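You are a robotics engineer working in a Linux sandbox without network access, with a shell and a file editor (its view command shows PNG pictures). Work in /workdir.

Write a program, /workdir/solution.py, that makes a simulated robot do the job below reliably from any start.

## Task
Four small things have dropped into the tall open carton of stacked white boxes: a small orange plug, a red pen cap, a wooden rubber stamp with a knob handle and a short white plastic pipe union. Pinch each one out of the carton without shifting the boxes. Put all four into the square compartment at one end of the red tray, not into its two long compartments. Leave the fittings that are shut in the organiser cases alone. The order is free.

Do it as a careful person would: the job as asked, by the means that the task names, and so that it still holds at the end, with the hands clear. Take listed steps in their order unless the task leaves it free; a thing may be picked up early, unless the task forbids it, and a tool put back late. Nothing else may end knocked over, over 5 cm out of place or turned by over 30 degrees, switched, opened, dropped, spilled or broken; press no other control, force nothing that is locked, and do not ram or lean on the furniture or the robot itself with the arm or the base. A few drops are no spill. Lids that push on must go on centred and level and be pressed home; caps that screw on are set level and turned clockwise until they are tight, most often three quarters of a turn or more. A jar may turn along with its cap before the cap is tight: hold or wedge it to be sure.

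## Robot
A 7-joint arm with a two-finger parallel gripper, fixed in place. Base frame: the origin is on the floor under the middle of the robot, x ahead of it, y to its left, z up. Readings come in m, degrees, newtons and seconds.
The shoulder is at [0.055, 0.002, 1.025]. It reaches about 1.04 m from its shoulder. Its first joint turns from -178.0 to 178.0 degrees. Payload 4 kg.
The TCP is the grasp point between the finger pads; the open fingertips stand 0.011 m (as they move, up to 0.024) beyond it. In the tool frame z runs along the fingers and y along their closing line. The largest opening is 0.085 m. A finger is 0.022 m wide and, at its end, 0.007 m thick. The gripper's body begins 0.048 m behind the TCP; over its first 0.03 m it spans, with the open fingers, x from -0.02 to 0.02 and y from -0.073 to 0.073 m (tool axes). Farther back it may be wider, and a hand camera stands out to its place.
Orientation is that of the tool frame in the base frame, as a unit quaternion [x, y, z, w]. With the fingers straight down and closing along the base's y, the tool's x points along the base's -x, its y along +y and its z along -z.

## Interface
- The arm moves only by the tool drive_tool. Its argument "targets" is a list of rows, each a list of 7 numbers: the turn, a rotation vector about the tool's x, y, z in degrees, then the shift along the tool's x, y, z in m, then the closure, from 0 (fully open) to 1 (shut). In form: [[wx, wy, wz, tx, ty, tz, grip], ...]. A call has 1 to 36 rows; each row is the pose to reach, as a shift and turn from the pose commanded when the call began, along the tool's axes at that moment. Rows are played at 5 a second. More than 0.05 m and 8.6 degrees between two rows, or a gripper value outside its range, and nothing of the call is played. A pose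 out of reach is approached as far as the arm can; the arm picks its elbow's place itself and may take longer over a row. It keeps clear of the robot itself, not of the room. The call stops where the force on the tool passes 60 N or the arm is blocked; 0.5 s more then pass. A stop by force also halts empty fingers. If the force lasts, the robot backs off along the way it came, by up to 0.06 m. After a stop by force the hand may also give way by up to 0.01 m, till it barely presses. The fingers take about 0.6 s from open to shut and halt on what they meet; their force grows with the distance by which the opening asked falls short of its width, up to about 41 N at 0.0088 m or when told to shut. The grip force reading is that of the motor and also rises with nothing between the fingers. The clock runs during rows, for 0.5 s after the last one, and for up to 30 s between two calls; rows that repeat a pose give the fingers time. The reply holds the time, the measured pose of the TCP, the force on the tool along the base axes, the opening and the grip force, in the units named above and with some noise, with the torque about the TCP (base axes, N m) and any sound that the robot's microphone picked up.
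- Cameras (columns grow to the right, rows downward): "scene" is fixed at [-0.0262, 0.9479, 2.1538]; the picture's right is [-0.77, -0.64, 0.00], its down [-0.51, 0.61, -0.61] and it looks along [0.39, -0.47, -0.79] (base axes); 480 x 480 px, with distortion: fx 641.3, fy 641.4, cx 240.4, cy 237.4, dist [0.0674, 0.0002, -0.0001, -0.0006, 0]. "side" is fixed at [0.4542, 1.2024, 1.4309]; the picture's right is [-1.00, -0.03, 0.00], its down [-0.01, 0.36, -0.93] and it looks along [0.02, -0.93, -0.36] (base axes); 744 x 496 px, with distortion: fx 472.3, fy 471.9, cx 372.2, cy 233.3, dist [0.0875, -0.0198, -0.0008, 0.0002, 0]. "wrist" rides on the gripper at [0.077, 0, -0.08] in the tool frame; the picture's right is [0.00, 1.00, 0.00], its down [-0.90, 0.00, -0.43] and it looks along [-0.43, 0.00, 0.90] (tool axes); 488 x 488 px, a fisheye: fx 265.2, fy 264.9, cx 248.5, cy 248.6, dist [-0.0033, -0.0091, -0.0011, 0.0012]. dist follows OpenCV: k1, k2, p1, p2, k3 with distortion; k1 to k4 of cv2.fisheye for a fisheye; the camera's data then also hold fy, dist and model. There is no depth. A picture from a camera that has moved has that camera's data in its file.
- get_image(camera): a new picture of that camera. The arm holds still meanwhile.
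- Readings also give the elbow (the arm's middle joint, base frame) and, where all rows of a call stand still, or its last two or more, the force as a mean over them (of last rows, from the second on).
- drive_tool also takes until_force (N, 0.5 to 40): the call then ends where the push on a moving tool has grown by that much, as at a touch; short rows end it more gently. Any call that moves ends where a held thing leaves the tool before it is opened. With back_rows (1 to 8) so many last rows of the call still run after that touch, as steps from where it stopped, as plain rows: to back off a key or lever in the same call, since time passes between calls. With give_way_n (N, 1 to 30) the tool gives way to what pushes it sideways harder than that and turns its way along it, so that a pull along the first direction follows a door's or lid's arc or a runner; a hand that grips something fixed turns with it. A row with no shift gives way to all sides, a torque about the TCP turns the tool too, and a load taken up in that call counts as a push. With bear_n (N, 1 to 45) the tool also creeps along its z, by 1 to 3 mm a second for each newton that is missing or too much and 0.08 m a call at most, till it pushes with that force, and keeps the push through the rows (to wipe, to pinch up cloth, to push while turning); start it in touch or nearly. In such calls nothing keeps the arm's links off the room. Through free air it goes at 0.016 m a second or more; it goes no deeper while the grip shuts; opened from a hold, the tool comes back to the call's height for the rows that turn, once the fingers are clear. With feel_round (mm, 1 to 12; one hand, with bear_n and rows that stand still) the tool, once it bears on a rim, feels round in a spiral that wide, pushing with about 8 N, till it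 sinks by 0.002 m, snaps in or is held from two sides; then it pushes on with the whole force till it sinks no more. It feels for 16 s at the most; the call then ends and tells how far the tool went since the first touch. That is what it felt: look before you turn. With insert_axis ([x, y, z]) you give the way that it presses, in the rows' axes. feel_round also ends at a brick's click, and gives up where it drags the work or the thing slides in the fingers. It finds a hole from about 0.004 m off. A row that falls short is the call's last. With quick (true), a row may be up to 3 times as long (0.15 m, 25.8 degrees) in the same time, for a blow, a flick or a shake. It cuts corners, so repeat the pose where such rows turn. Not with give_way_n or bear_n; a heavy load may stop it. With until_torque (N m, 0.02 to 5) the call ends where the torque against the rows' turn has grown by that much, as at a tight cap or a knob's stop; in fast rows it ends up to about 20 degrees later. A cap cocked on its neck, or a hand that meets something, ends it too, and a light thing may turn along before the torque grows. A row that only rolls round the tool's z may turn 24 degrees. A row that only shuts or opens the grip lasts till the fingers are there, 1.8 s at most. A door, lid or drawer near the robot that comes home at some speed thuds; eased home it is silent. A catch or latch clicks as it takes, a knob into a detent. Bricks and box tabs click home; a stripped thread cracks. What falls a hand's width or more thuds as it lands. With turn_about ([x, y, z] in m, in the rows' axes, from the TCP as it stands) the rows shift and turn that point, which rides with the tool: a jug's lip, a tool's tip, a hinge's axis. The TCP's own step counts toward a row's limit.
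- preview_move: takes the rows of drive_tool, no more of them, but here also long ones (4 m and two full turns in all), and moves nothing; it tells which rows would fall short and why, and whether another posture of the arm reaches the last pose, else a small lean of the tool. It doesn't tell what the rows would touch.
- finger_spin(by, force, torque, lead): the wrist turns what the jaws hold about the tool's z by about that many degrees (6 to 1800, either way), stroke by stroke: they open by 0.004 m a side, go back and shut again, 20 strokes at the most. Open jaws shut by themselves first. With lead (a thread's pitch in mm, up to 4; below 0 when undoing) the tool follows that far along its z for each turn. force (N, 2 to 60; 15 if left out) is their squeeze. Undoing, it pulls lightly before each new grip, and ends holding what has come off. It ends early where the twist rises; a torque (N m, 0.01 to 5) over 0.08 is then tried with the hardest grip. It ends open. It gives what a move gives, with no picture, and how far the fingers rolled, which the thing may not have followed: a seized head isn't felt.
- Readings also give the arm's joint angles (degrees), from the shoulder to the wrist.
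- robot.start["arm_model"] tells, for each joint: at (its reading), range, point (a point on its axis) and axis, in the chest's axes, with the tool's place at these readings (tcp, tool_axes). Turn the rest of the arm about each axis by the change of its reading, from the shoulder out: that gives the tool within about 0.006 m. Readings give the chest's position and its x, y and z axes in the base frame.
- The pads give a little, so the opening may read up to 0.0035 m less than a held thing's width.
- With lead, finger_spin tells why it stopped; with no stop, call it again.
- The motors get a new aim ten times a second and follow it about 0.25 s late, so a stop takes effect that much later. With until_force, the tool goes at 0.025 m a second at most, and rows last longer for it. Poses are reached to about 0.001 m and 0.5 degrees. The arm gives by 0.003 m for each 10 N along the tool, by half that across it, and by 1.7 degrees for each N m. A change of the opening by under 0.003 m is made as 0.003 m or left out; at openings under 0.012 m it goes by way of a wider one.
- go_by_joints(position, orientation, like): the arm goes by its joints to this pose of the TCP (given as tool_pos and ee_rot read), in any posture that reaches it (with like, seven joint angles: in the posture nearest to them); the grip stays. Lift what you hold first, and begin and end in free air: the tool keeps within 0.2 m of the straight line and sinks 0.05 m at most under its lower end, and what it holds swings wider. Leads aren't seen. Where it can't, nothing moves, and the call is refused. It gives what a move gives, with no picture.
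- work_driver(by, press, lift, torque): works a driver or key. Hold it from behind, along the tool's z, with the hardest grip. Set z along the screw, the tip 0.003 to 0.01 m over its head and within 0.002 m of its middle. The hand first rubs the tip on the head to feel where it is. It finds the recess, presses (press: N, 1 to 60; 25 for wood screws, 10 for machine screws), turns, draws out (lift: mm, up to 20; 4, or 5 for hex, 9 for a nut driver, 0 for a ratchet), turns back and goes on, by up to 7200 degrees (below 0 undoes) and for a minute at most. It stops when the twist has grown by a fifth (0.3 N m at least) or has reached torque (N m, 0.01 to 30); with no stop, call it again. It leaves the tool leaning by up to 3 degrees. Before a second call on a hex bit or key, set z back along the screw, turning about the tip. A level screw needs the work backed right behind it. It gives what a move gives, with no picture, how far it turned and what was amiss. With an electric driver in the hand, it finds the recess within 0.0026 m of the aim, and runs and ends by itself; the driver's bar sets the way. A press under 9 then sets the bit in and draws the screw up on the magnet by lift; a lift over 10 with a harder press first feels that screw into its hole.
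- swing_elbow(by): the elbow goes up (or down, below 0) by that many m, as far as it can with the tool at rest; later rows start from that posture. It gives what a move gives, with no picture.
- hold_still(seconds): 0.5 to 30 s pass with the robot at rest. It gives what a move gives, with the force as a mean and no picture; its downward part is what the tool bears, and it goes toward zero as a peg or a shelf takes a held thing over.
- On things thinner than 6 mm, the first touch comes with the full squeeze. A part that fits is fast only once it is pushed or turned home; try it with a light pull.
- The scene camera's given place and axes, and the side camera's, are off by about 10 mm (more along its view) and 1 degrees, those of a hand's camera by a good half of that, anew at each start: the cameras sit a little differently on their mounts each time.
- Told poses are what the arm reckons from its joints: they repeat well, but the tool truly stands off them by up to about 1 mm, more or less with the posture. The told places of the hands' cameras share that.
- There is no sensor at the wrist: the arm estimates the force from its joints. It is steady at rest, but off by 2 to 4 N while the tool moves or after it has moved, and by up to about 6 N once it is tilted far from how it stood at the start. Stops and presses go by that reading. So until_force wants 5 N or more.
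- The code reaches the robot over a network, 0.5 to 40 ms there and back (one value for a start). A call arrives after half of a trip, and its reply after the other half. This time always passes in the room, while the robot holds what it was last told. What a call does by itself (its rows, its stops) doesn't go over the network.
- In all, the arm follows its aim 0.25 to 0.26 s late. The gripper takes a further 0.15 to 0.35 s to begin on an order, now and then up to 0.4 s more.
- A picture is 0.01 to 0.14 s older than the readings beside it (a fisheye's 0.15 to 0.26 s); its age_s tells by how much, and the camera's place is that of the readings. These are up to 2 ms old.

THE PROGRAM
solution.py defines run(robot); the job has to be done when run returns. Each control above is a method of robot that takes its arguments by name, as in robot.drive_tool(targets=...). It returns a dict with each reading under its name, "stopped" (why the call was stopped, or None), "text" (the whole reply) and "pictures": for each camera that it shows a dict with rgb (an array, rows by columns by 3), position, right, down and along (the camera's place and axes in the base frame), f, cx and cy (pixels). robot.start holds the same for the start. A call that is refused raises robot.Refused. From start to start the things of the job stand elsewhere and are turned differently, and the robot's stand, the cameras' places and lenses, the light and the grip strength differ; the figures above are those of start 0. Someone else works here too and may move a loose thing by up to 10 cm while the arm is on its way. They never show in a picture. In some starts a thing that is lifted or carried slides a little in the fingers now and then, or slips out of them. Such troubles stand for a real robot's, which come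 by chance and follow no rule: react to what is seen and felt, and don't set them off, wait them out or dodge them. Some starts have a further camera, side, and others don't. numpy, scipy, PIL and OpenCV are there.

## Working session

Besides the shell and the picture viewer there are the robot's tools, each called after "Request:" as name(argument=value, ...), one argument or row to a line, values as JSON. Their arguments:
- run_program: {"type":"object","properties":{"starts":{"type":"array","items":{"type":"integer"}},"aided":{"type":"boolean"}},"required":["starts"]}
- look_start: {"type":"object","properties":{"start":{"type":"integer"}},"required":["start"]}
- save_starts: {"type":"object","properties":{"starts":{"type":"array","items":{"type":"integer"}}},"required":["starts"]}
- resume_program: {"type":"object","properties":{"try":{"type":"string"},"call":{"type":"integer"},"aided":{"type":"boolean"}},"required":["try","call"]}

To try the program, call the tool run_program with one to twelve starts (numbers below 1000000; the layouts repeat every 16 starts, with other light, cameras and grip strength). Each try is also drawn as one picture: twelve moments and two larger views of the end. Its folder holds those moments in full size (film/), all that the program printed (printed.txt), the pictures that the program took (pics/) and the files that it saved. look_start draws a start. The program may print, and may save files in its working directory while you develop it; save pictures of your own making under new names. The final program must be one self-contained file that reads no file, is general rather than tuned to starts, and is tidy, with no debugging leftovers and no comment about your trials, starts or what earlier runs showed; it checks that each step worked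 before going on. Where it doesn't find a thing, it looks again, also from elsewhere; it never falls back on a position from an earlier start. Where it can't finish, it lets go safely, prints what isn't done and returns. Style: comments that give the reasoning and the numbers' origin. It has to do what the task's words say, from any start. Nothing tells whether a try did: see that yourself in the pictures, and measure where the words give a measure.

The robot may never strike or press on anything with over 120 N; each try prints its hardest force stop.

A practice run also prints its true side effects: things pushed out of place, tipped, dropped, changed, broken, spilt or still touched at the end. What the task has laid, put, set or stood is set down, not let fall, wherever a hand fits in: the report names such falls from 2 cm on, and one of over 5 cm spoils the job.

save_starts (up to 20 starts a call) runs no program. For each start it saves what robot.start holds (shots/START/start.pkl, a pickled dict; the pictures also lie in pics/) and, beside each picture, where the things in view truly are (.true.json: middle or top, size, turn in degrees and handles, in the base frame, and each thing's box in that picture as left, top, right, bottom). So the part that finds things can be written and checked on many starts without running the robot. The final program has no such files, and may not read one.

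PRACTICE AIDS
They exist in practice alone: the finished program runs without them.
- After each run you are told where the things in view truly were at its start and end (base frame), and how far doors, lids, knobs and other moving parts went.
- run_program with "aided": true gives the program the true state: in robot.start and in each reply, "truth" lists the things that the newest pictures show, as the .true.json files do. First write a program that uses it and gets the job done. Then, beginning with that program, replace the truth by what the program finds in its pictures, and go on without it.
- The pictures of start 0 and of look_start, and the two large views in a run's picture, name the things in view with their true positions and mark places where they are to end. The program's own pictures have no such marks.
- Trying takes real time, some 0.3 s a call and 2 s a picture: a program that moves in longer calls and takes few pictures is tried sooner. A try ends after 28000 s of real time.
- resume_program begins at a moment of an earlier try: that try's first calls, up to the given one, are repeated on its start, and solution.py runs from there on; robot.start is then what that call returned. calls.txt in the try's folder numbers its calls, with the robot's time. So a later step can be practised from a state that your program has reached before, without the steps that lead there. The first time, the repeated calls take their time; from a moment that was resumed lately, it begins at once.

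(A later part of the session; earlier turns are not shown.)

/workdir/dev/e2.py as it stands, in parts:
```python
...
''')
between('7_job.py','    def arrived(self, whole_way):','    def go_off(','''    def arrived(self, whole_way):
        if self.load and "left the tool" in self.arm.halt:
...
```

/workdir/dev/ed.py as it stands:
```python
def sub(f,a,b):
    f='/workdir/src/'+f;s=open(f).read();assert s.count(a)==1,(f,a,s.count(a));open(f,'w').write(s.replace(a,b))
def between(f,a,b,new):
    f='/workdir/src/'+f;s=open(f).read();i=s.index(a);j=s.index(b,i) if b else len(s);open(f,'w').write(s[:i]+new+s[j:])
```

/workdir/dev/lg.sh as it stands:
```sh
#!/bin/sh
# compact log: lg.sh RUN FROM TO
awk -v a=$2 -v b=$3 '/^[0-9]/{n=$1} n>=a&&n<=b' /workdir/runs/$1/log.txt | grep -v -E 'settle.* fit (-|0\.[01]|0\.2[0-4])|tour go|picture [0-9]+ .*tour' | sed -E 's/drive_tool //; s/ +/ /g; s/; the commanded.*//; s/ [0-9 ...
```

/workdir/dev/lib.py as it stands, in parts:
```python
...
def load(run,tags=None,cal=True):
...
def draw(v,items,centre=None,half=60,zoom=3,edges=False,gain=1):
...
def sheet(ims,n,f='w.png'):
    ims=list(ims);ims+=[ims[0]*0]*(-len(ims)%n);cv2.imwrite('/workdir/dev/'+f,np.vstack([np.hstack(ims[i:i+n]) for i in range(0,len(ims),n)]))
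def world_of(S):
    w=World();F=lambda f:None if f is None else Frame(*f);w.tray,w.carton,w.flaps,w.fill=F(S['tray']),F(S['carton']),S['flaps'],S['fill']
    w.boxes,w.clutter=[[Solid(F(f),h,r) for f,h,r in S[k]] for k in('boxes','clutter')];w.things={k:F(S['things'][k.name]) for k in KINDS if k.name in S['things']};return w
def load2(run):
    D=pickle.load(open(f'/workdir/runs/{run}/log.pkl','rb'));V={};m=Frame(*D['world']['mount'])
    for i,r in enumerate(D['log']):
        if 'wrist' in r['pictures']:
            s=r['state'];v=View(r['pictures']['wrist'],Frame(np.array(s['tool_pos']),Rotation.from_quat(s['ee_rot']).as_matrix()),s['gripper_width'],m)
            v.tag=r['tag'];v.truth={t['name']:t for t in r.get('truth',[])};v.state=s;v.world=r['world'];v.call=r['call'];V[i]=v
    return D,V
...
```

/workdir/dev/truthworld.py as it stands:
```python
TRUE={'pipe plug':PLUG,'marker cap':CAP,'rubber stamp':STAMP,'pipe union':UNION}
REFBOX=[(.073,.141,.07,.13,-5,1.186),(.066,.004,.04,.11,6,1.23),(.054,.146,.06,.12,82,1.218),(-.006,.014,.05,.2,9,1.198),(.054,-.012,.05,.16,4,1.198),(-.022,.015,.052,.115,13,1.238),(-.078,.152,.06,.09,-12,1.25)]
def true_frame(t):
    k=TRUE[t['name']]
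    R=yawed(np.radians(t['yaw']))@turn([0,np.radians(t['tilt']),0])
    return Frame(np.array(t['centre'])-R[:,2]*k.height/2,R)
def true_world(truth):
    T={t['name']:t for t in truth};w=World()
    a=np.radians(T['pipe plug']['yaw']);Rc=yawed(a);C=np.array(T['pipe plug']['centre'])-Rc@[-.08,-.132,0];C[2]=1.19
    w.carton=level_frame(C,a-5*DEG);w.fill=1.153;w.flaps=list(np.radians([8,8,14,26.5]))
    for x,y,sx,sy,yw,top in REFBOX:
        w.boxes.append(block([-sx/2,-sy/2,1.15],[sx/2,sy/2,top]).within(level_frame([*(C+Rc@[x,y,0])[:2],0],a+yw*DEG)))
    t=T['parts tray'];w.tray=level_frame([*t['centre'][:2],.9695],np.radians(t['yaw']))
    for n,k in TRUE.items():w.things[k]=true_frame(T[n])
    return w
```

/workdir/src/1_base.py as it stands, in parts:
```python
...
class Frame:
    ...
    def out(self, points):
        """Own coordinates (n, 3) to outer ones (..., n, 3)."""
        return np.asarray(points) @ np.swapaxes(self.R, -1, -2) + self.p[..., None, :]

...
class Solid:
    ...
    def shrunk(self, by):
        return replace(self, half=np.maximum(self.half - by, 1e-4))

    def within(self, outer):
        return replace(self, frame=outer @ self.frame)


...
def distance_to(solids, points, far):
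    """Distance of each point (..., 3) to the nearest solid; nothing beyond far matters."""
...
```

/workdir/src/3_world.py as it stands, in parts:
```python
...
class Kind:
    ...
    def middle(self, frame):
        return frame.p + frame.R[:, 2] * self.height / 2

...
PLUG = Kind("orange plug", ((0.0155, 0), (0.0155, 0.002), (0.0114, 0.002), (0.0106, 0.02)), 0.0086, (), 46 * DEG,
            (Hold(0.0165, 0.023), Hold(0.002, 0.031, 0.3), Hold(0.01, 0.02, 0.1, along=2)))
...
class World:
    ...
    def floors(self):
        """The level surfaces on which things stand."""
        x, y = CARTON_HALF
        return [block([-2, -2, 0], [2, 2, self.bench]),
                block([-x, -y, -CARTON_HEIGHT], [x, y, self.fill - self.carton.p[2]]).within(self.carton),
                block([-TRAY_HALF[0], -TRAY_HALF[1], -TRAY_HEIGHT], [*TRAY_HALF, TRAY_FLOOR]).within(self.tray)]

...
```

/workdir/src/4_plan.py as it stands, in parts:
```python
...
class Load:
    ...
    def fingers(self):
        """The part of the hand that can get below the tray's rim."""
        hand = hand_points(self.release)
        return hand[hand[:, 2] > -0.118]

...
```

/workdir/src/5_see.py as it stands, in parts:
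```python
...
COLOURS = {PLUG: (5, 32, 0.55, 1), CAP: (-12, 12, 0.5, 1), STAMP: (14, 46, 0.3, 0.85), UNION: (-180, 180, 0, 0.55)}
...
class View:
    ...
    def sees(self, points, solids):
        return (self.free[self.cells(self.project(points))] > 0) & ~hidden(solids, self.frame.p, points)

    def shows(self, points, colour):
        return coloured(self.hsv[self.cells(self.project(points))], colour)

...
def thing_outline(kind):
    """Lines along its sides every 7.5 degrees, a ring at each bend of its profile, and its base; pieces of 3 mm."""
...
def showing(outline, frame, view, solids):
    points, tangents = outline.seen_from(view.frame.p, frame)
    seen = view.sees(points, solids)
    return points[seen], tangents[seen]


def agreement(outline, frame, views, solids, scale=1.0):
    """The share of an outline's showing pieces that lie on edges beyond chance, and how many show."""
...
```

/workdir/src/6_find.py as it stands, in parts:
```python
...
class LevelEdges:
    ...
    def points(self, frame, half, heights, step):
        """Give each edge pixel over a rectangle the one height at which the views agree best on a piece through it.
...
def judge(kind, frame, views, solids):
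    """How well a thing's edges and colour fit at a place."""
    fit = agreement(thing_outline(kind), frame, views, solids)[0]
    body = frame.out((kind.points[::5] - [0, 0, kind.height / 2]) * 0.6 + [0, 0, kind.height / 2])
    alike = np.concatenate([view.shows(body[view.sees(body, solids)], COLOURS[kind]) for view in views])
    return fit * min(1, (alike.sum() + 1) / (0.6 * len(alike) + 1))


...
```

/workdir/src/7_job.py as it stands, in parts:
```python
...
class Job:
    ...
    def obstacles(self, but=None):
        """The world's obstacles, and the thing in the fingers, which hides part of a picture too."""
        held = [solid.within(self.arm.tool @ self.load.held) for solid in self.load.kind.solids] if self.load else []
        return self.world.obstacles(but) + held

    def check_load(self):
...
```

```bash
cd /workdir && cat src/6_find.py
```

```text
# -------------------------------------------------------------------------------------------- finding the models

def largest_red_patch(rgb):
    """Its middle pixel and its area."""
    hsv = to_hsv(rgb)
    _, _, stats, middles = cv2.connectedComponentsWithStats((coloured(hsv, RED) & (hsv[..., 2] > 25)).astype(np.uint8))
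    areas = np.append(0, stats[1:, cv2.CC_STAT_AREA])
    return middles[areas.argmax()], areas.max()


class LevelEdges:
    """Votes of several views for level edges in the room. Only at an edge's true height do they fall together.

    A vote is a complex number with twice the edge's bearing as its angle, so that chance crossings cancel.
    """

    def __init__(self, views, blur, colour=None):
        self.views, self.fields, self.sightings = views, [], []
        for view in views:
            places, normals, strengths = view.edges
            keep = view.free
            if colour:
                keep = keep * cv2.dilate(coloured(view.hsv, colour).astype(np.uint8), np.ones((5, 5)))
            kept = keep[view.cells(places)] > 0
            places, normals, strengths, rays = places[kept], normals[kept], strengths[kept], view.rays(places[kept])
            plane = np.cross(rays, view.rays(places + normals[:, ::-1] * [1, -1]))
            bearings = np.arctan2(plane[:, 0], -plane[:, 1])
            # The field has twice the picture's size, is scaled so that a clean edge peaks at 1, and is kept in bytes.
            field = np.zeros((*np.multiply(keep.shape, 2), 2), np.float32)
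            np.add.at(field, tuple((2 * places + 1).astype(int).T[::-1]), strengths[:, None] * bearing(2 * bearings))
            field = cv2.GaussianBlur(field, (0, 0), 2 * blur) * np.float32(10 * blur)
            field /= np.maximum(np.linalg.norm(field, axis=2, keepdims=True), 1)
            free = cv2.resize(127 * view.free, None, fx=2, fy=2)
            self.fields.append(np.dstack([(128.5 + 127 * field).astype(np.uint8), free]))
            self.sightings.append((rays, bearings))

    def points(self, frame, half, heights, step):
        """Give each edge pixel over a rectangle the one height at which the views agree best on a piece through it.

        Returns rows of x, y, z and bearing in the level frame, the mean vote, and the view's number.
        """
        rows = []
        for number, (view, (rays, bearings)) in enumerate(zip(self.views, self.sightings)):
            rays = rays @ frame.R
            slopes = rays[:, :2] / np.minimum(rays[:, 2:], -0.05)
            eye = frame.into(view.frame.p)
            rows.append(np.c_[eye[:2] - eye[2] * slopes, slopes, bearings - heading_of(frame), np.full(len(rays), number)])
        rows = np.vstack(rows).astype(np.float32)
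        rows = rows[np.any([(np.abs(rows[:, :2] + z * rows[:, 2:4]) < half).all(1) for z in heights[::8]], 0)]
        along, turned = bearing(rows[:, 4]), np.exp(-2j * rows[:, 4])
        shape, best, best_z = tuple(int(2 * h / step) for h in half[::-1]), np.zeros(len(rows)), np.zeros(len(rows))
        for z in heights:
            votes = np.pad(self.at(frame @ level_frame([-half[0], -half[1], z]), shape, step), 1)
            cells = (rows[:, :2] + np.float32(z) * rows[:, 2:4] + np.float32(half)) / np.float32(step) + 1.5
            piece = np.clip(cells + np.float32([-6, -3, 0, 3, 6])[:, None, None] * along, 0, shape[::-1]).astype(np.int32)
            vote = (votes[piece[..., 1], piece[..., 0]].mean(0) * turned).real
            best_z[vote > best], best = z, np.maximum(best, vote)
        return np.c_[rows[:, :2] + best_z[:, None] * rows[:, 2:4], best_z, rows[:, 4], best, rows[:, 5]]

    def at(self, origin, shape, step):
        """The mean vote on a grid (rows along y, columns along x) that begins at a level frame's origin."""
        # Every fourth point is projected; in between, the projection is as good as straight.
        rows, columns = (np.arange(0, n + 3, 4) * step for n in shape)
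        coarse = origin.out(grid(rows, columns, [0])[:, [1, 0, 2]]).reshape(len(rows), len(columns), 3)
        total, nothing = np.zeros((*shape, 3), np.int16), (128, 128, 0)
        for view, field in zip(self.views, self.fields):
            pixels = cv2.warpAffine(2 * view.project(coarse) + 0.5, np.eye(2, 3) * 4, shape[::-1])
            total += cv2.remap(field, pixels, None, cv2.INTER_LINEAR, borderValue=nothing)
        total = (total - len(self.views) * np.float32(nothing)) / np.float32(127)
        # One view more than there are keeps a place that few views show from looking sure.
        votes = (total[..., 0] + 1j * total[..., 1]) / (np.maximum(total[..., 2], min(3, len(self.views))) + 1)
        return votes * np.complex64(complex(*origin.R[0, :2]) ** 2)


def find_rectangles(edges, half, middles, reach):
    """Level rectangles of a known size within reach of any of the middles, best first; steps of 4 mm and 2 degrees."""
    step, rim = 0.004, rim_outline(half, 0.002)
    size = fft.next_fast_len(int(2 * (reach + np.hypot(*half)) / step))
    corners = [level_frame(middle - np.array([size, size, 0]) * step / 2) for middle in middles]
    votes = fft.fft2([edges.at(corner, (size, size), step) for corner in corners])
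    best, best_yaw = np.zeros((2, *votes.shape), np.float32)
    for yaw in np.arange(0, np.pi, 2 * DEG):
        (x, y, _), tangents = np.round(rim.points @ yawed(yaw).T / step).astype(int).T, rim.tangents @ yawed(yaw).T
        stencil = np.zeros((size, size), np.complex64)
        np.add.at(stencil, (y, x), (tangents[:, 0] + 1j * tangents[:, 1]) ** 2 / len(x))
        scores = fft.ifft2(fft.fft2(stencil).conj() * votes).real
        best_yaw[scores > best], best = yaw, np.maximum(best, scores)
    best *= np.hypot(*np.indices((size, size)) - size / 2) * step < reach
    peaks = np.argwhere((best == ndimage.maximum_filter(best, (1, 7, 7))) & (best > 0.7 * best.max()))
    return [corners[n] @ level_frame([column * step, row * step, 0], best_yaw[n, row, column])
            for n, row, column in sorted(peaks, key=lambda peak: -best[tuple(peak)])]


def level_edge(start, end, step):
    """An edge that shows from anywhere above it."""
    return straight_edge(start, end, [UP, -UP], step)


def rim_outline(half, step):
    corners = np.array([[1, 1, 0], [-1, 1, 0], [-1, -1, 0], [1, -1, 0]]) * [*half, 0]
    return joined([level_edge(a, b, step) for a, b in zip(corners, np.roll(corners, 1, 0))])


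# Each divider's top shows as two edges, 6 mm apart.
DIVIDER_OUTLINE = joined(
    [level_edge([DIVIDER_X + s, -TRAY_HALF[1], DIVIDER_TOP], [DIVIDER_X + s, DIVIDER_END, DIVIDER_TOP], 0.004)
     for s in (-0.0035, 0.0027)]
    + [level_edge([-TRAY_HALF[0], y, DIVIDER_TOP], [DIVIDER_X, y, DIVIDER_TOP], 0.008) for y in (-0.0045, 0.002)])
TRAY_RIM, CARTON_RIM = (0.183, 0.073), (0.1355, 0.215)
RIM_SURE = 0.25     # a rim in its true place agrees by 0.35 to 0.65
TRAY_OUTLINE, CARTON_OUTLINE = rim_outline(TRAY_RIM, 0.004) + DIVIDER_OUTLINE, rim_outline(CARTON_RIM, 0.004)


def best_fit(outline, frames, views, solids, freedom):
    """Refine each of the frames; returns the one that then agrees best, and how well."""
    frames = [refine(outline, frame, views, solids, freedom) for frame in frames]
    return max(((frame, agreement(outline, frame, views, solids)[0]) for frame in frames),
               key=lambda item: item[1], default=(None, 0))


def find_tray(views, heights):
    """The rim is sought along the line of sight to the largest red patch; the dividers tell its ends apart."""
    view, (pixel, _) = max(((view, largest_red_patch(view.rgb)) for view in views), key=lambda item: item[1][1])
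    ray = view.rays(pixel)
    middles = view.frame.p + ((heights - view.frame.p[2]) / min(ray[2], -0.3))[:, None] * np.append(ray[:2], min(ray[2], -0.3))
    rims = find_rectangles(LevelEdges(views, 1.6, RED), TRAY_RIM, middles, 0.15)[:3]
    tray, fit = best_fit(TRAY_OUTLINE, [rim @ level_frame([0, 0, 0], yaw) for rim in rims for yaw in (0, np.pi)],
                         views, [], UPRIGHT if len(heights) > 1 else ON_FLOOR)
    if fit < RIM_SURE:
        raise Trouble("the tray isn't in view")
    return tray


def find_carton(views, tray, middle, reach):
    """It stands on the same bench as the tray, which gives the height of its rim."""
    middle = np.append(middle[:2], tray.p[2] + CARTON_HEIGHT - TRAY_HEIGHT)
    rims = find_rectangles(LevelEdges(views, 1.8, CARDBOARD), CARTON_RIM, [middle], reach)[:6]
    carton, fit = best_fit(CARTON_OUTLINE, rims, views, [], ON_FLOOR)
    if fit < RIM_SURE:
        raise Trouble("the carton isn't in view")
    return carton


def linked(features):
    """Lists of the rows that hang together by steps shorter than 1."""
    pairs = cKDTree(features).query_pairs(1, output_type="ndarray")
    links = coo_matrix((np.ones(len(pairs)), pairs.T), shape=(len(features),) * 2)
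    count, labels = connected_components(links, directed=False)
    return np.split(np.argsort(labels), np.cumsum(np.bincount(labels, minlength=count))[:-1])


def sure_points(rows, step):
    """The edge points with a fair vote and with like ones close round them."""
    rows = rows[rows[:, 4] > 0.3]
    features = np.c_[rows[:, :3] / (2 * step), bearing(2 * rows[:, 3]) / 0.4]
    return rows[cKDTree(features).query_ball_point(features, 1, return_length=True) >= 7]


def block_under(rows, floor, inset=0.0):
    """The block that reaches from a floor up to some edge points, squared to their bearings."""
    frame = level_frame([0, 0, 0], np.angle(np.exp(4j * rows[:, 3]).sum()) / 4)
    low, high = np.percentile(frame.into(rows[:, :3]), [1, 99], axis=0)
    return block([*low[:2], floor], [*high[:2], np.median(rows[:, 2])]).within(frame).shrunk(inset)


def blocks_under(rows, everything, eyes, floor, step):
    """Blocks under the straight runs of edge points; runs that meet squarely at one height are one box's top."""
    runs = []
    for group in linked(np.c_[rows[:, :2] / (4 * step), rows[:, 2] / (2 * step), bearing(2 * rows[:, 3]) / 0.4]):
        run = rows[group]
        if len(run) < 20 or (np.bincount(run[:, 5].astype(int)) >= 4).sum() < 3:
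            continue
        spread, axes = np.linalg.eigh(np.cov(run[:, :2].T))
        run[:, 3] = np.arctan2(axes[1, 1], axes[0, 1])
        if np.ptp(run[:, :2] @ axes[:, 1]) < 14 * step or spread[0] > (1.5 * step) ** 2:
            continue
        # Now and then unrelated edges fall together in mid-air; other edges are then seen right through the block.
        curtain, through = block_under(run, floor, 3 * step), 0
        for number, eye in enumerate(eyes):
            points = everything[everything[:, 5] == number, :3]
            through += curtain.hides(eye, points - 8 * step * unit(points - eye)).sum()
        if through < 0.5 * len(run):
            runs.append(run)
    rows = np.vstack([run[::3] for run in runs] + [np.zeros((0, 6))])
    return [block_under(rows[group], floor)
            for group in linked(np.c_[rows[:, :2] / (15 * step), rows[:, 2] / (3 * step), bearing(4 * rows[:, 3]) / 0.25])
            if len(group)]


def carton_edges(views, carton):
    """Level edges from 9 cm under the rim to 10 cm over it, in the carton's frame."""
    return sure_points(LevelEdges(views, 0.7).points(carton, np.add(CARTON_HALF, 0.004), np.arange(-0.09, 0.1, 0.0015),
                                                     0.001), 0.001)


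def find_fill(rows):
    """The packed boxes' seams, and the line where they meet the walls, make the lowest level that is rich in edges."""
    levels = np.arange(-0.09, 0, 0.0005)
    counts = (np.abs(rows[:, 2] - levels[:, None]) < 0.002).sum(1)
    if counts.max() < 100:
        raise Trouble("the boxes in the carton aren't to be seen")
    first = levels[np.argmax(counts > 0.5 * counts.max())]
    return rows[np.abs(rows[:, 2] - first - 0.001) < 0.004, 2].mean()


def find_boxes(rows, views, world):
    carton, things = world.carton, world.thing_solids()
    floor = world.fill - carton.p[2]
    tops = ((rows[:, 2] > floor + 0.012) & (distance_to(things, carton.out(rows[:, :3]), 0.01) > 0.005)
            & ((np.abs(rows[:, :2]) < np.subtract(CARTON_HALF, 0.012)).all(1)))
    blocks = blocks_under(rows[tops], rows, [carton.into(view.frame.p) for view in views], floor, 0.001)
    return [solid.within(carton) for solid in blocks]


def find_flaps(views, carton):
    """Each flap is taken to stand out as far as the pictures allow: till its end would cover what isn't cardboard."""
    body, angles, found = block([*np.negative(CARTON_HALF), -CARTON_HEIGHT], [*CARTON_HALF, 0]), np.arange(0, 91, 2) * DEG, []
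    for hinge, half in map(flap_hinge, range(4)):
        flaps = carton @ hinge @ Frame(np.zeros(3), turn(np.outer(angles, [0, -1, 0])))
        ends = flaps.out(grid([0], np.linspace(-0.8, 0.8, 9) * half, [-0.9 * FLAP_LENGTH, -0.95 * FLAP_LENGTH])).reshape(-1, 3)
        seen = np.array([view.sees(ends, [body.shrunk(0.003).within(carton)]) for view in views])
        other = seen & ~np.array([view.shows(ends, CARDBOARD) for view in views])
        share = other.sum(0).reshape(len(angles), -1).sum(1) / (seen.sum(0).reshape(len(angles), -1).sum(1) + 10)
        found.append(angles[np.argmax(np.append(np.minimum(share[1:], share[:-1]) > 0.06, True))])
    return found


def propose(kind, rest, spots, views, solids):
    """Score a resting pose on each of the spots of a floor, in all its turns; returns the best few."""
    outline, middles = thing_outline(kind), spots + rest.out([[0, 0, kind.height / 2]])
    seen = np.array([view.sees(middles, solids) for view in views])
    alike = seen & [view.shows(middles, COLOURS[kind]) for view in views]
    likely = np.flatnonzero(alike.any(0) & (alike.sum(0) >= 0.6 * seen.sum(0)))
    standing = abs(rest.R[2, 2]) > 0.98
    span = (180 if kind.base else 1) if standing else (180 if kind is UNION else 360)
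    turns = Frame(np.zeros(3), yawed(np.arange(0, span, 12) * DEG)) @ rest
    scores = np.zeros((len(spots), len(turns.R)))
    # Within a tile of 4 cm the same pieces of the outline show. The five views that show most of it are enough.
    tiles = np.unique(spots[likely] // 0.04, axis=0, return_inverse=True)[1]
    for tile in np.unique(tiles):
        members = likely[tiles == tile]
        centre, chosen = spots[members].mean(0), np.argsort(-seen[:, members].sum(1), kind="stable")[:5]
        for number in chosen[seen[np.ix_(chosen, members)].any(1)]:
            view = views[number]
            scale = max(1.2, 0.002 * view.focal[0] / np.linalg.norm(view.frame.p - centre))
            for index in range(len(turns.R)):
                points, tangents = outline.seen_from(view.frame.p - centre, turns[index])
                points, tangents = points[::len(points) // 40 + 1], tangents[::len(points) // 40 + 1]
                _, fit, chance = view.match(view.project(spots[members, None] + points),
                                            view.across(centre + points, tangents), scale)
                scores[members, index] += (fit - chance).mean(1) * seen[number, members]
        scores[members] /= seen[np.ix_(chosen, members)].sum(0)[:, None] + 1
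    best, found = scores.max(1), []
    while len(found) < 4 and best.max(initial=0) > 0.03:
        spot = best.argmax()
        found.append((best[spot], level_frame(spots[spot]) @ turns[scores[spot].argmax()]))
        best[np.linalg.norm(spots - spots[spot], axis=1) < 0.01] = 0
    return found


SURE = 0.3      # a model in its true place agrees by 0.35 to 0.65, one in a wrong place by 0.25 at most


def judge(kind, frame, views, solids):
    """How well a thing's edges and colour fit at a place."""
    fit = agreement(thing_outline(kind), frame, views, solids)[0]
    body = frame.out((kind.points[::5] - [0, 0, kind.height / 2]) * 0.6 + [0, 0, kind.height / 2])
    alike = np.concatenate([view.shows(body[view.sees(body, solids)], COLOURS[kind]) for view in views])
    return fit * min(1, (alike.sum() + 1) / (0.6 * len(alike) + 1))


def well_in_view(kind, frame, views, solids):
    """Whether half of a thing's outline would show in one of the views."""
    outline = thing_outline(kind)
    return any(len(showing(outline, frame, view, solids)[0]) > 0.5 * len(outline.seen_from(view.frame.p, frame)[0])
               for view in views)


def settle(kind, frame, views, solids):
    """Refine a thing's place. One view can't tell its height; with several, it may also turn out to lean."""
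    outline, freedom = thing_outline(kind), ON_FLOOR if len(views) < 3 else UPRIGHT

    def better(old, start, freedom, scales, by):
        new = refine(outline, start, views, solids, freedom, scales)
        return max(old, (new, judge(kind, new, views, solids)), key=lambda item: item[1] + by * (item is old))

    best = better((frame, -1), frame, freedom, (5, 3, 2, 1.4, 1), 0)
    if 0.18 < best[1] < 0.45:
        # A thin wall has two edges, and the fit may have taken the one for the other.
        for aside in 0.0025 * bearing(np.arange(4) * np.pi / 2):
            best = better(best, Frame(best[0].p + [*aside, 0], best[0].R), freedom, (1.4, 1), 0.01)
    if 0.12 < best[1] < 0.4 and len(views) >= 3:
        best = better(best, best[0], FREE, (5, 4, 3, 2, 1.4, 1), 0.06)
    return best


def find_thing(kind, spots, views, solids):
    """A thing's best place on one of the spots, and its fit. It is sought lying only if it doesn't clearly stand."""
    best = None, 0
    for rest in kind.rests:
        for _, frame in propose(kind, rest, spots, views, solids):
            if best[1] < 0.45:
                best = max(best, settle(kind, frame, views, solids), key=lambda item: item[1])
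        if best[1] > 0.42:
            break
    return best


def find_clutter(points, world, shoulder):
    """A post under each measured point near the tray and the carton that is higher than the tray and not of them."""
    gap = distance_to(world.floors()[1:] + world.fixtures(), points, 0.2)
    points = points[(points[:, 2] > world.tray.p[2]) & (gap > 0.03) & (gap < 0.18)
                    & (np.abs(world.tray.into(points)[:, :2]) > np.add(TRAY_HALF, 0.02)).any(1)
                    & (np.abs(world.carton.into(points)[:, :2]) > np.add(CARTON_HALF, 0.02)).any(1)
                    & (np.linalg.norm(points[:, :2] - shoulder[:2], axis=1) > 0.2)]
    points = points[np.argsort(-points[:, 2])]
    return [block([x - 0.015, y - 0.015, world.bench], [x + 0.015, y + 0.015, z], round=True)
            for x, y, z in points[np.unique(points[:, :2] // 0.03, axis=0, return_index=True)[1]]]
```

```bash
cd /workdir && cat dev/lib.py | head -80; grep -n -B12 -A3 "0.2797 0.4718" runs/008_start14/log.txt | cut -c1-140
```

```text
import sys,pickle,json,time,glob,os
os.environ['OMP_NUM_THREADS']=os.environ['OPENBLAS_NUM_THREADS']='1'
for _f in sorted(glob.glob('/workdir/src/[1-9]*.py'))+['/workdir/dev/truthworld.py']: exec(compile(open(_f).read(),_f,'exec'))
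np.set_printoptions(precision=4,suppress=True,linewidth=200)
ID=Frame(np.zeros(3),np.eye(3))
def load(run,tags=None,cal=True):
    D=pickle.load(open(f'/workdir/runs/{run}/log.pkl','rb'));V=[]
    for r in D['log']:
        if 'wrist' in r['pictures'] and (tags is None or r['tag'].split()[0] in tags):
            s=r['state'];v=View(r['pictures']['wrist'],Frame(np.array(s['tool_pos']),Rotation.from_quat(s['ee_rot']).as_matrix()),s['gripper_width'],ID)
            v.tag=r['tag'];v.truth={t['name']:t for t in r.get('truth',[])};v.state=s;V.append(v)
    if cal:
        f=f'/workdir/dev/cache/{run}.npy'
        if not os.path.exists(f):
            m,_=calibrate([v for v in V if v.tag.split()[0] in('sweep','carton','tray','hover','over','left','end','lifted','survey')]);np.save(f,np.c_[m.p,m.R])
        a=np.load(f);D['mount']=Frame(a[:,0],a[:,1:])
        for v in V:v.remount(D['mount'])
    return D,V
def draw(v,items,centre=None,half=60,zoom=3,edges=False,gain=1):
    im=np.clip(v.rgb[...,::-1]*float(gain),0,255).astype(np.uint8);c=np.array([244,244]) if centre is None else v.project(centre)
    o=np.clip(c-half,0,488-2*half).astype(int);im=cv2.resize(im[o[1]:o[1]+2*half,o[0]:o[0]+2*half],None,fx=zoom,fy=zoom,interpolation=cv2.INTER_CUBIC)
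    P=lambda u:((u-o+.5)*zoom-.5).round().astype(int)
    if edges:
        for u in P(v.edges[0]):
            if 0<=u[0]<im.shape[1] and 0<=u[1]<im.shape[0]: im[u[1],u[0]]=(255,255,0)
    for pts,col in items:
        for u in P(v.project(pts)):cv2.circle(im,(int(u[0]),int(u[1])),1,col,-1)
    return im
def sheet(ims,n,f='w.png'):
    ims=list(ims);ims+=[ims[0]*0]*(-len(ims)%n);cv2.imwrite('/workdir/dev/'+f,np.vstack([np.hstack(ims[i:i+n]) for i in range(0,len(ims),n)]))
def world_of(S):
    w=World();F=lambda f:None if f is None else Frame(*f);w.tray,w.carton,w.flaps,w.fill=F(S['tray']),F(S['carton']),S['flaps'],S['fill']
    w.boxes,w.clutter=[[Solid(F(f),h,r) for f,h,r in S[k]] for k in('boxes','clutter')];w.things={k:F(S['things'][k.name]) for k in KINDS if k.name in S['things']};return w
def load2(run):
    D=pickle.load(open(f'/workdir/runs/{run}/log.pkl','rb'));V={};m=Frame(*D['world']['mount'])
    for i,r in enumerate(D['log']):
        if 'wrist' in r['pictures']:
            s=r['state'];v=View(r['pictures']['wrist'],Frame(np.array(s['tool_pos']),Rotation.from_quat(s['ee_rot']).as_matrix()),s['gripper_width'],m)
            v.tag=r['tag'];v.truth={t['name']:t for t in r.get('truth',[])};v.state=s;v.world=r['world'];v.call=r['call'];V[i]=v
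    return D,V
def layout(run):
    s=int(run.split('start')[1].split('_')[0])%16
    return true_world(json.load(open(f'/workdir/shots/{s}/pics/000_scene.true.json'))['things'])
def plan_map(w,tw,scale=700):
    im=np.zeros((int(.95*scale),int(.65*scale),3),np.uint8);c=tw.carton;P=lambda q:np.c_[(.4+q[:,0])*scale,(.3-q[:,1])*scale].astype(np.int32)
    for b in tw.boxes:
        for p in P(c.into(b.frame.out(rim_outline(b.half[:2],.005).points))):im[p[1],p[0]]=255
    for b in sorted(w.obstacles(),key=lambda b:b.frame.p[2]+b.half[2]):
        q=c.into(b.frame.out(grid([-1,1],[-1,1],[-1,1])*b.half));cv2.polylines(im,[cv2.convexHull(P(q))],True,[int(x) for x in cv2.applyColorMap(np.uint8([[np.clip((q[:,2].max()+.27)/.36*255,0,255)]]),cv2.COLORMAP_TURBO)[0,0]],1)
    return im
524-      settle pipe union 4v [0.2759 0.4721 0.9204] up 1.00 moved 8.6 fit 0.49 0.1s
525-      settle orange plug 4v [0.2547 0.4529 0.8871] up 1.00 moved 1.8 fit 0.24 0.4s
526-      settle orange plug 4v [0.3957 0.3901 0.8747] up 1.00 moved 9.4 fit 0.05 0.1s
527-      settle orange plug 4v [0.3357 0.5805 0.8812] up 1.00 moved 11.8 fit 0.06 0.1s
528-      settle orange plug 4v [0.2461 0.4861 0.9   ] up 1.00 moved 13.7 fit 0.11 0.1s
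529-      settle orange plug 4v [0.4546 0.3047 0.8853] up -0.26 moved 5.3 fit 0.26 0.4s
530-      settle orange plug 4v [0.2931 0.4865 0.9004] up -0.47 moved 9.6 fit 0.25 0.2s
531-      settle orange plug 4v [0.5845 0.4128 0.8884] up -0.26 moved 3.2 fit 0.16 0.2s
532-      settle orange plug 4v [0.3965 0.4182 0.887 ] up -0.26 moved 1.1 fit 0.19 0.4s
533-      settle orange plug 4v [0.3434 0.537  0.876 ] up -1.00 moved 13.2 fit 0.24 0.4s
534-      settle orange plug 4v [0.2414 0.4813 0.8861] up -1.00 moved 2.9 fit 0.31 0.4s
535-      settle orange plug 4v [0.3167 0.4773 0.8877] up -1.00 moved 3.5 fit 0.20 0.4s
536:      settle orange plug 4v [0.2797 0.4718 0.8776] up -0.97 moved 20.9 fit 0.53 0.4s
537-      find_thing orange plug 0.53 5.5s
538-      pick red pen cap lean 7 twist 76 room 2.2 w 0.042 span 0.046 away [-0.0045 -0.0017  0.0394] 9.9s
539-345 close_in drive_tool 5  t 695.6 [0.2628, 0.4943, 1.1405] F [-0.3, -0.5, 1.5] w 0.0624 0.1 q [58, 27, -29, 59, 24, 90, 21] 
```

```bash
cd /workdir && cat > dev/t3.py <<'E'
from lib import *
D,V=load2('008_start14')
ids=[i for i,v in V.items() if 335<v.call<345];print([(i,V[i].call,V[i].tag) for i in ids])
vs=[V[i] for i in ids[-4:]];w=world_of(V[max(i for i in V if V[i].call>345 and V[i].call<400 and 'orange plug' in V[i].world['things'])].world)
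f=w.things[PLUG];so=w.obstacles(but=PLUG);print(agreement(thing_outline(PLUG),f,vs,so),distance_to(so,PLUG.middle(f)[None],.02))
sheet([draw(v,[(showing(thing_outline(PLUG),f,v,so)[0],(0,255,0))],f.p,50,3) for v in vs],4)
E
cd dev && python t3.py
```

```text
[(110, 337, 'look_round tour'), (111, 341, 'look_round tour'), (112, 344, 'look_round tour')]
(np.float32(0.45198792), 19) [0.0024]
```

View /workdir/dev/w.png

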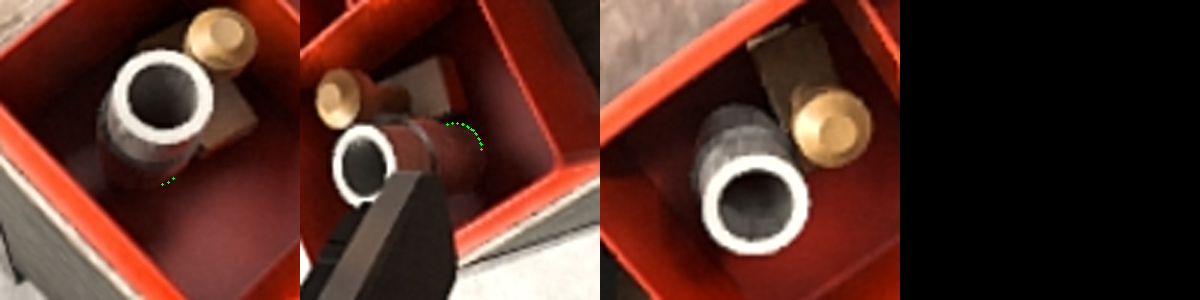

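```bash
cd /workdir && cat > dev/e3.py <<'E'
from ed import *
between('6_find.py','def judge(','def well_in_view','''def judge(kind, frame, views, solids):
    """How well a thing's edges and colour fit at a place. Its core has to show, and mustn't lie inside anything."""
    core = frame.out((kind.points[::5] - [0, 0, kind.height / 2]) * 0.6 + [0, 0, kind.height / 2])
    if distance_to(solids, core, 0.001).min() < -0.002:
        return 0.0
    seen = np.array([view.sees(core, solids) for view in views])
    alike = seen & [view.shows(core, COLOURS[kind]) for view in views]
    return (agreement(thing_outline(kind), frame, views, solids)[0] * min(1, seen.mean(1).max() / 0.3)
            * min(1, (alike.sum() + 1) / (0.6 * seen.sum() + 1)))


''')
sub('7_job.py','''        """The world's obstacles, and the thing in the fingers, which hides part of a picture too."""
        held = [solid.within(self.arm.tool @ self.load.held) for solid in self.load.kind.solids] if self.load else []
        return self.world.obstacles(but) + held
''','''        """What may hide a thing: the world's obstacles, the floors (less their error) and what is in the fingers."""
        held = [solid.within(self.arm.tool @ self.load.held) for solid in self.load.kind.solids] if self.load else []
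        return self.world.obstacles(but) + [floor.shrunk(0.004) for floor in self.world.floors()] + held
''')
E
cd dev && python e3.py; cd ..; grep -n "##" runs/008_start13/log.txt | cut -c1-150;  dev/lg.sh 008_start13 100 400 150 | grep -v "^[0-9]" | grep -v "1v" | head -80
```

```text
123:#### drop red pen cap square [0.4955 0.6227 1.0147]
127:## the red pen cap slipped; looking again
159:#### drop rubber stamp transit [0.5067 0.5063 1.3014]
163:## the rubber stamp slipped; looking again
186:## no clear grasp for the rubber stamp; looking again
199:## no clear grasp for the rubber stamp; looking again
216:## the pipe union has gone from its place; looking again
241:#### drop pipe union transit [0.5691 0.4755 1.3025]
245:## the pipe union slipped; looking again
412:## the pipe union wasn't found; looking again
581:## the pipe union wasn't found; looking again
603:## no clear grasp for the rubber stamp; looking again
625:## no clear grasp for the rubber stamp; looking again
647:## no clear grasp for the rubber stamp; looking again
660:## Not in the square compartment: rubber stamp, pipe union
 set_down lean 16 twist 33 room 2.9 [0.5106 0.5947 0.9626] merit -1.4 up 1.00
#### drop rubber stamp transit [0.5067 0.5063 1.3014]
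## the rubber stamp slipped; looking again
 settle orange plug 4v [0.5268 0.6479 0.9009] up 1.00 moved 0.9 fit 0.43
 settle red pen cap 4v [0.5006 0.6279 0.8934] up 0.00 moved 1.2 fit 0.53
 settle rubber stamp 4v [0.6093 0.6211 0.9094] up 0.34 moved 12.9 fit 0.47
 find_thing rubber stamp 0.47
## no clear grasp for the rubber stamp; looking again
 settle orange plug 4v [0.5248 0.647 0.8993] up 1.00 moved 2.7 fit 0.46
 settle red pen cap 4v [0.5 0.6272 0.8934] up 0.00 moved 0.9 fit 0.43
 settle rubber stamp 4v [0.6085 0.6207 0.9112] up 0.34 moved 2.0 fit 0.46
## no clear grasp for the rubber stamp; looking again
 pick pipe union lean 34 twist 0 room 9.0 w 0.038 span 0.038 away [0. 0. 0.0461]
 find_thing pipe union 0.25
## the pipe union has gone from its place; looking again
 settle pipe union 4v [0.6279 0.3526 1.1933] up 1.00 moved 2.6 fit 0.47
 find_thing pipe union 0.47
 pick pipe union lean 28 twist 0 room 9.0 w 0.038 span 0.038 away [0. 0. 0.0455]
 set_down lean 28 twist 44 room 6.3 [0.4899 0.6603 0.9657] merit -0.5 up 1.00
#### drop pipe union transit [0.5691 0.4755 1.3025]
## the pipe union slipped; looking again
 settle orange plug 4v [0.5255 0.6482 0.895 ] up 1.00 moved 4.5 fit 0.46
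 settle red pen cap 4v [0.499 0.6287 0.8939] up 0.00 moved 1.9 fit 0.47
 settle rubber stamp 4v [0.6094 0.6211 0.9086] up 0.34 moved 2.8 fit 0.45
 settle pipe union 4v [0.5788 0.7425 0.899 ] up 0.00 moved 6.5 fit 0.28
 find_thing pipe union 0.28
 settle orange plug 4v [0.5248 0.6488 0.9009] up 1.00 moved 5.9 fit 0.45
 settle red pen cap 4v [0.499 0.6288 0.8935] up 0.00 moved 0.4 fit 0.52
 settle rubber stamp 4v [0.6092 0.6211 0.9087] up 0.34 moved 0.3 fit 0.46
 settle pipe union 4v [0.6 0.7776 0.9044] up 0.00 moved 2.6 fit 0.26
 settle pipe union 4v [0.5819 0.7824 0.9057] up 0.00 moved 1.9 fit 0.25
 settle pipe union 4v [0.3567 0.6744 0.9051] up 0.00 moved 2.2 fit 0.26
 find_thing pipe union 0.26
 find_thing pipe union 0.23
 find_thing pipe union 0.23
 find_thing pipe union 0.13
 settle orange plug 4v [0.5235 0.6526 0.8932] up 1.00 moved 8.7 fit 0.42
 settle rubber stamp 4v [0.6088 0.6211 0.9106] up 0.34 moved 2.0 fit 0.47
 settle pipe union 4v [0.6022 0.7739 0.9169] up 0.00 moved 14.0 fit 0.26
 settle pipe union 4v [0.5793 0.7438 0.8941] up 0.00 moved 10.3 fit 0.28
 find_thing pipe union 0.28
 settle pipe union 4v [0.4382 0.3393 0.8909] up 0.00 moved 14.8 fit 0.26
 find_thing pipe union 0.26
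 settle pipe union 4v [0.3433 0.653 0.8992] up 0.00 moved 5.4 fit 0.25
 find_thing pipe union 0.25
 settle pipe union 4v [0.3698 0.6397 0.9046] up 0.00 moved 1.1 fit 0.27
 find_thing pipe union 0.27
## the pipe union wasn't found; looking again
 settle orange plug 4v [0.5257 0.6547 0.8876] up 1.00 moved 6.3 fit 0.43
 settle red pen cap 4v [0.4991 0.628 0.895 ] up 0.00 moved 1.7 fit 0.45
 settle rubber stamp 4v [0.6092 0.6211 0.9098] up 0.34 moved 1.0 fit 0.47
 settle pipe union 4v [0.5848 0.7436 0.9134] up 0.00 moved 11.4 fit 0.25
 settle pipe union 4v [0.5721 0.7302 0.9106] up 0.00 moved 6.9 fit 0.25
 find_thing pipe union 0.25
 settle orange plug 4v [0.5256 0.6532 0.8956] up 1.00 moved 8.2 fit 0.42
 settle red pen cap 4v [0.499 0.6291 0.8934] up 0.00 moved 1.9 fit 0.54
 settle rubber stamp 4v [0.6093 0.6209 0.9094] up 0.34 moved 0.4 fit 0.46
 settle pipe union 4v [0.3578 0.675 0.9071] up 0.00 moved 2.8 fit 0.25
 find_thing pipe union 0.25
 find_thing pipe union 0.22
 find_thing pipe union 0.21
 find_thing pipe union 0.19
 settle orange plug 4v [0.5241 0.6532 0.8856] up 1.00 moved 10.2 fit 0.43
 settle rubber stamp 4v [0.6089 0.6209 0.9089] up 0.34 moved 0.7 fit 0.47
 settle pipe union 4v [0.5795 0.7443 0.892 ] up 0.00 moved 13.7 fit 0.27
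 find_thing pipe union 0.27
 settle pipe union 4v [0.4384 0.3399 0.8886] up 0.00 moved 17.0 fit 0.26
 find_thing pipe union 0.26
 settle pipe union 4v [0.3555 0.6498 0.9147] up 0.00 moved 10.5 fit 0.25
 find_thing pipe union 0.25
 settle pipe union 4v [0.3653 0.6601 0.9132] up 1.00 moved 11.2 fit 0.25
 settle pipe union 4v [0.3215 0.6276 0.9027] up 0.00 moved 1.9 fit 0.25
 settle pipe union 4v [0.3693 0.6391 0.9057] up 0.00 moved 1.4 fit 0.27
 find_thing pipe union 0.27
## the pipe union wasn't found; looking again
 settle orange plug 4v [0.5249 0.6517 0.8936] up 1.00 moved 8.2 fit 0.41
 settle red pen cap 4v [0.4987 0.6288 0.8932] up 0.00 moved 0.5 fit 0.43
 settle rubber stamp 4v [0.6087 0.6207 0.9107] up 0.34 moved 1.8 fit 0.49
 find_thing pipe union 0.24
## no clear grasp for the rubber stamp; looking again
```

```bash
cd /workdir && sed -n 331,381p runs/008_start14/log.txt | sed -E 's/drive_tool //; s/ +/ /g; s/F \[[^]]*\] w [0-9.]+ [0-9.]+//; s/joints allow.*/SHORT/' | grep -v -E 'fit (-|0\.[01])' | cut -c1-150; sed -n 538,572p runs/008_start14/log.txt | sed -E 's/drive_tool //; s/ +/ /g;s/joints allow.*/SHORT/' | grep -v -E 'fit (-|0\.[01])|picture' | cut -c1-170
```

```text
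#### drop red pen cap transit [0.4018 0.3633 1.259 ]
202 deliver go 9 t 357.9 [0.3498, 0.4081, 1.2597]  q [47, 25, -19, 36, 11, 110, -10] 
203 deliver go 4 t 359.6 [0.3499, 0.4081, 1.2596]  q [47, 26, -19, 35, 10, 110, -10] 
204 deliver go arrived hold_still 0 t 361.1 [0.3499, 0.4081, 1.2596]  q [47, 26, -19, 35, 10, 110, -10] 
## the red pen cap slipped; looking again
205 recover hold_still 0 t 363.2 [0.3499, 0.4081, 1.2596]  q [47, 26, -19, 35, 10, 110, -10] 
206 hunt look_round tour go 9 t 365.6 [0.3528, 0.3781, 1.1419]  q [21, 12, -28, 81, -9, 71, 42] 
207 hunt look_round tour open_hand 5 t 368.1 [0.3528, 0.3781, 1.1419]  q [21, 12, -28, 81, -9, 71, 42] 
208 picture 75 hunt look_round tour
209 hunt look_round tour go 14 t 371.5 [0.4471, 0.4424, 1.1417]  q [49, 41, -7, 30, 9, 106, -37] 
210 picture 76 hunt look_round tour
211 hunt look_round tour go 5 t 373.4 [0.447, 0.4426, 1.242]  q [50, 38, -6, 16, 10, 112, -36] 
212 hunt look_round tour go 9 t 376.0 [0.352, 0.2504, 1.2422]  q [31, -8, -3, 84, -8, 77, -28] 
213 hunt look_round tour go 8 t 378.2 [0.3513, 0.2502, 1.1416]  q [31, -10, -3, 104, -9, 59, -26] 
214 picture 77 hunt look_round tour
215 hunt look_round tour go 3 t 379.4 [0.3512, 0.2496, 1.1916]  q [30, -10, -4, 95, -9, 68, -27] 
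216 hunt look_round tour go 17 t 383.4 [0.2556, 0.2833, 1.1916]  q [50, -19, 6, 106, -15, 62, 50] 
217 hunt look_round tour go 5 t 384.9 [0.2553, 0.2826, 1.1415]  q [50, -19, 7, 115, -17, 54, 53] 
218 picture 78 hunt look_round tour
 settle red pen cap 4v [0.3872 0.3908 0.8885] up 1.00 moved 6.6 fit 0.26 0.5s
 settle red pen cap 4v [0.3753 0.3852 0.8865] up 1.00 moved 8.7 fit 0.24 0.5s
 settle red pen cap 4v [0.396 0.404 0.8759] up 0.95 moved 19.4 fit 0.44 0.2s
 find_thing red pen cap 0.44 2.3s
 pick red pen cap lean 19 twist 82 room 4.4 w 0.018 span 0.018 away [0.0147 0.0259 0.0432] 15.8s
219 close_in 5 t 403.3 [0.2553, 0.2826, 1.1414]  q [50, -19, 7, 115, -17, 54, 53] 
220 close_in go back_off 4 t 404.6 [0.256, 0.2821, 1.1713]  q [50, -20, 6, 109, -16, 59, 52] 
## no clear way for the hand; looking again
221 recover hold_still 0 t 408.9 [0.2559, 0.2821, 1.1713]  q [50, -20, 6, 109, -16, 59, 52] 
222 look_round tour go 1 t 409.8 [0.2559, 0.2826, 1.1967]  q [51, -19, 7, 105, -15, 63, 49] 
223 look_round tour go 3 t 410.9 [0.268, 0.34, 1.1965]  q [51, -10, -5, 95, -3, 64, 38] 
224 look_round tour go 6 t 412.6 [0.2674, 0.3402, 1.1419]  q [50, -9, -5, 105, -4, 55, 39] 
225 look_round tour open_hand 5 t 414.9 [0.2674, 0.3401, 1.142]  q [50, -9, -5, 105, -4, 55, 40] 
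226 picture 79 look_round tour
227 look_round tour go 2 t 416.0 [0.2675, 0.339, 1.1923]  q [50, -10, -5, 96, -4, 64, 39] 
228 look_round tour go 11 t 418.7 [0.3324, 0.277, 1.1908]  q [32, -12, -14, 98, 2, 62, -37] 
229 look_round tour go 5 t 420.2 [0.332, 0.2752, 1.1424]  q [34, -12, -14, 108, 4, 53, -39] 
230 picture 80 look_round tour
231 look_round tour go 2 t 421.3 [0.3315, 0.2752, 1.1922]  q [33, -12, -13, 98, 4, 62, -38] 
232 look_round tour go 6 t 423.0 [0.3639, 0.4047, 1.1934]  q [46, 17, -25, 65, 25, 86, -50] 
233 look_round tour go 6 t 424.8 [0.3645, 0.4031, 1.1406]  q [45, 16, -25, 76, 25, 77, -53] 
234 picture 81 look_round tour
235 look_round tour go 19 t 429.2 [0.2678, 0.5003, 1.1407]  q [53, 30, -41, 57, 31, 92, 17] 
236 look_round tour go swing_elbow 0 t 430.5 [0.2678, 0.5003, 1.1408]  q [59, 28, -27, 57, 23, 90, 22] 
237 picture 82 look_round tour
 settle red pen cap 4v [0.3914 0.3982 0.8813] up 0.18 moved 9.2 fit 0.52 1.0s
 pick red pen cap lean 7 twist 77 room 1.7 w 0.042 span 0.046 away [0. 0. 0.0394] 14.8s
238 close_in 5 t 447.8 [0.2678, 0.5003, 1.1408]  q [59, 28, -27, 57, 24, 90, 21] 
## no clear way for the hand; looking again
239 recover hold_still 0 t 453.0 [0.2678, 0.5003, 1.1408]  q [59, 28, -27, 57, 24, 90, 21] 
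 pick rubber stamp lean 7 twist 0 room 9.0 w 0.028 span 0.028 away [0. 0. 0.0462] 4.9s
 pick red pen cap lean 7 twist 76 room 2.2 w 0.042 span 0.046 away [-0.0045 -0.0017 0.0394] 9.9s
345 close_in 5 t 695.6 [0.2628, 0.4943, 1.1405] F [-0.3, -0.5, 1.5] w 0.0624 0.1 q [58, 27, -29, 59, 24, 90, 21] 
## no clear way for the hand; looking again
346 recover hold_still 0 t 700.3 [0.2628, 0.4943, 1.1405] F [-0.3, -0.6, 1.5] w 0.0624 0.0 q [58, 27, -29, 59, 24, 90, 21] 
347 look_round tour go 4 t 701.7 [0.2626, 0.4944, 1.1415] F [-0.4, -0.5, 1.1] w 0.0624 0.0 q [58, 27, -29, 59, 24, 90, 21] 
348 look_round tour open_hand 5 t 703.6 [0.2626, 0.4944, 1.1414] F [-0.4, -0.5, 1.1] w 0.0851 0.0 q [58, 27, -29, 59, 24, 90, 21] 
350 look_round tour go 19 t 708.0 [0.36, 0.3985, 1.1414] F [0.3, -0.6, -0.3] w 0.0851 0.1 q [54, 14, -12, 77, 20, 76, -50] 
352 look_round tour go 14 t 711.4 [0.2627, 0.3339, 1.1421] F [-0.8, -0.3, 0.3] w 0.0851 0.1 q [46, -10, -9, 105, -5, 55, 41] 
354 look_round tour go 2 t 712.5 [0.2636, 0.334, 1.1921] F [-1.6, -0.6, -0.5] w 0.0851 0.1 q [46, -10, -9, 96, -5, 64, 40] 
355 look_round tour go 11 t 715.3 [0.3262, 0.2709, 1.1923] F [-0.7, -0.9, 0.4] w 0.0851 0.0 q [28, -14, -17, 99, 1, 62, -35] 
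356 look_round tour go 6 t 717.0 [0.3271, 0.27, 1.141] F [-0.8, -0.4, 0.7] w 0.0851 0.0 q [27, -13, -18, 108, 1, 53, -35] 
 settle red pen cap 4v [0.3912 0.3978 0.8818] up 0.18 moved 0.5 fit 0.52 0.6s
 settle rubber stamp 4v [0.3 0.5014 0.9208] up 1.00 moved 0.7 fit 0.45 0.4s
 settle pipe union 4v [0.2757 0.4719 0.9199] up 1.00 moved 0.5 fit 0.51 0.2s
 pick red pen cap lean 7 twist 87 room 2.0 w 0.042 span 0.046 away [-0. 0.0098 0.0398] 9.7s
358 close_in 5 t 730.1 [0.3272, 0.2701, 1.141] F [-0.9, -0.4, 0.8] w 0.0624 0.2 q [27, -13, -18, 108, 1, 53, -35] 
359 close_in go 1 t 731.0 [0.3267, 0.2697, 1.1663] F [0.3, -0.2, 0.8] w 0.0624 0.0 q [27, -13, -17, 104, 1, 58, -35] 
360 close_in go 18 t 735.1 [0.4201, 0.4374, 1.1665] F [0.4, 1.1, 0.9] w 0.0624 0.0 q [46, 41, -29, 26, 26, 113, 80] 
361 close_in go 10 t 737.6 [0.4209, 0.4378, 0.9381] F [0.6, 0.6, 1.5] w 0.0624 0.1 q [40, 47, -29, 60, 24, 83, 72] 
362 close_in go 5 t 739.1 [0.3908, 0.4087, 0.9386] F [-0.1, -1.2, 0.7] w 0.0624 0.0 q [38, 42, -30, 71, 23, 79, 69] 
363 close_in go swing_elbow 0 t 740.4 [0.391, 0.4086, 0.9391] F [0.4, 0.1, 1.1] w 0.0624 0.1 q [45, 40, -16, 72, 14, 77, 76] 
365 close_in 5 8 t 743.3 [0.3918, 0.4011, 0.9024] F [-0.3, 1.8, 6.7] w 0.0627 1.6 q [44, 40, -16, 77, 15, 70, 75] 
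366 close_in back_off 5 t 744.8 [0.3909, 0.4078, 0.9344] F [0.2, -0.2, 0.6] w 0.0624 0.0 q [44, 40, -17, 72, 15, 76, 75] 
## the hand was stopped on its way down to the red pen cap; looking again
367 recover hold_still 0 t 746.8 [0.3909, 0.4078, 0.9344] F [0.2, -0.2, 0.8] w 0.0624 0.0 q [44, 40, -17, 72, 15, 76, 75] 
## no clear way for the hand; looking again
368 recover hold_still 0 t 751.7 [0.3909, 0.4078, 0.9344] F [0.2, -0.3, 0.7] w 0.0624 0.1 q [44, 40, -17, 72, 15, 76, 75] 
## no clear way for the hand; looking again
369 recover hold_still 0 t 756.3 [0.3909, 0.4078, 0.9344] F [0.2, -0.1, 0.6] w 0.0624 0.0 q [44, 40, -17, 72, 15, 76, 75] 
## Not in the square compartment: red pen cap
```

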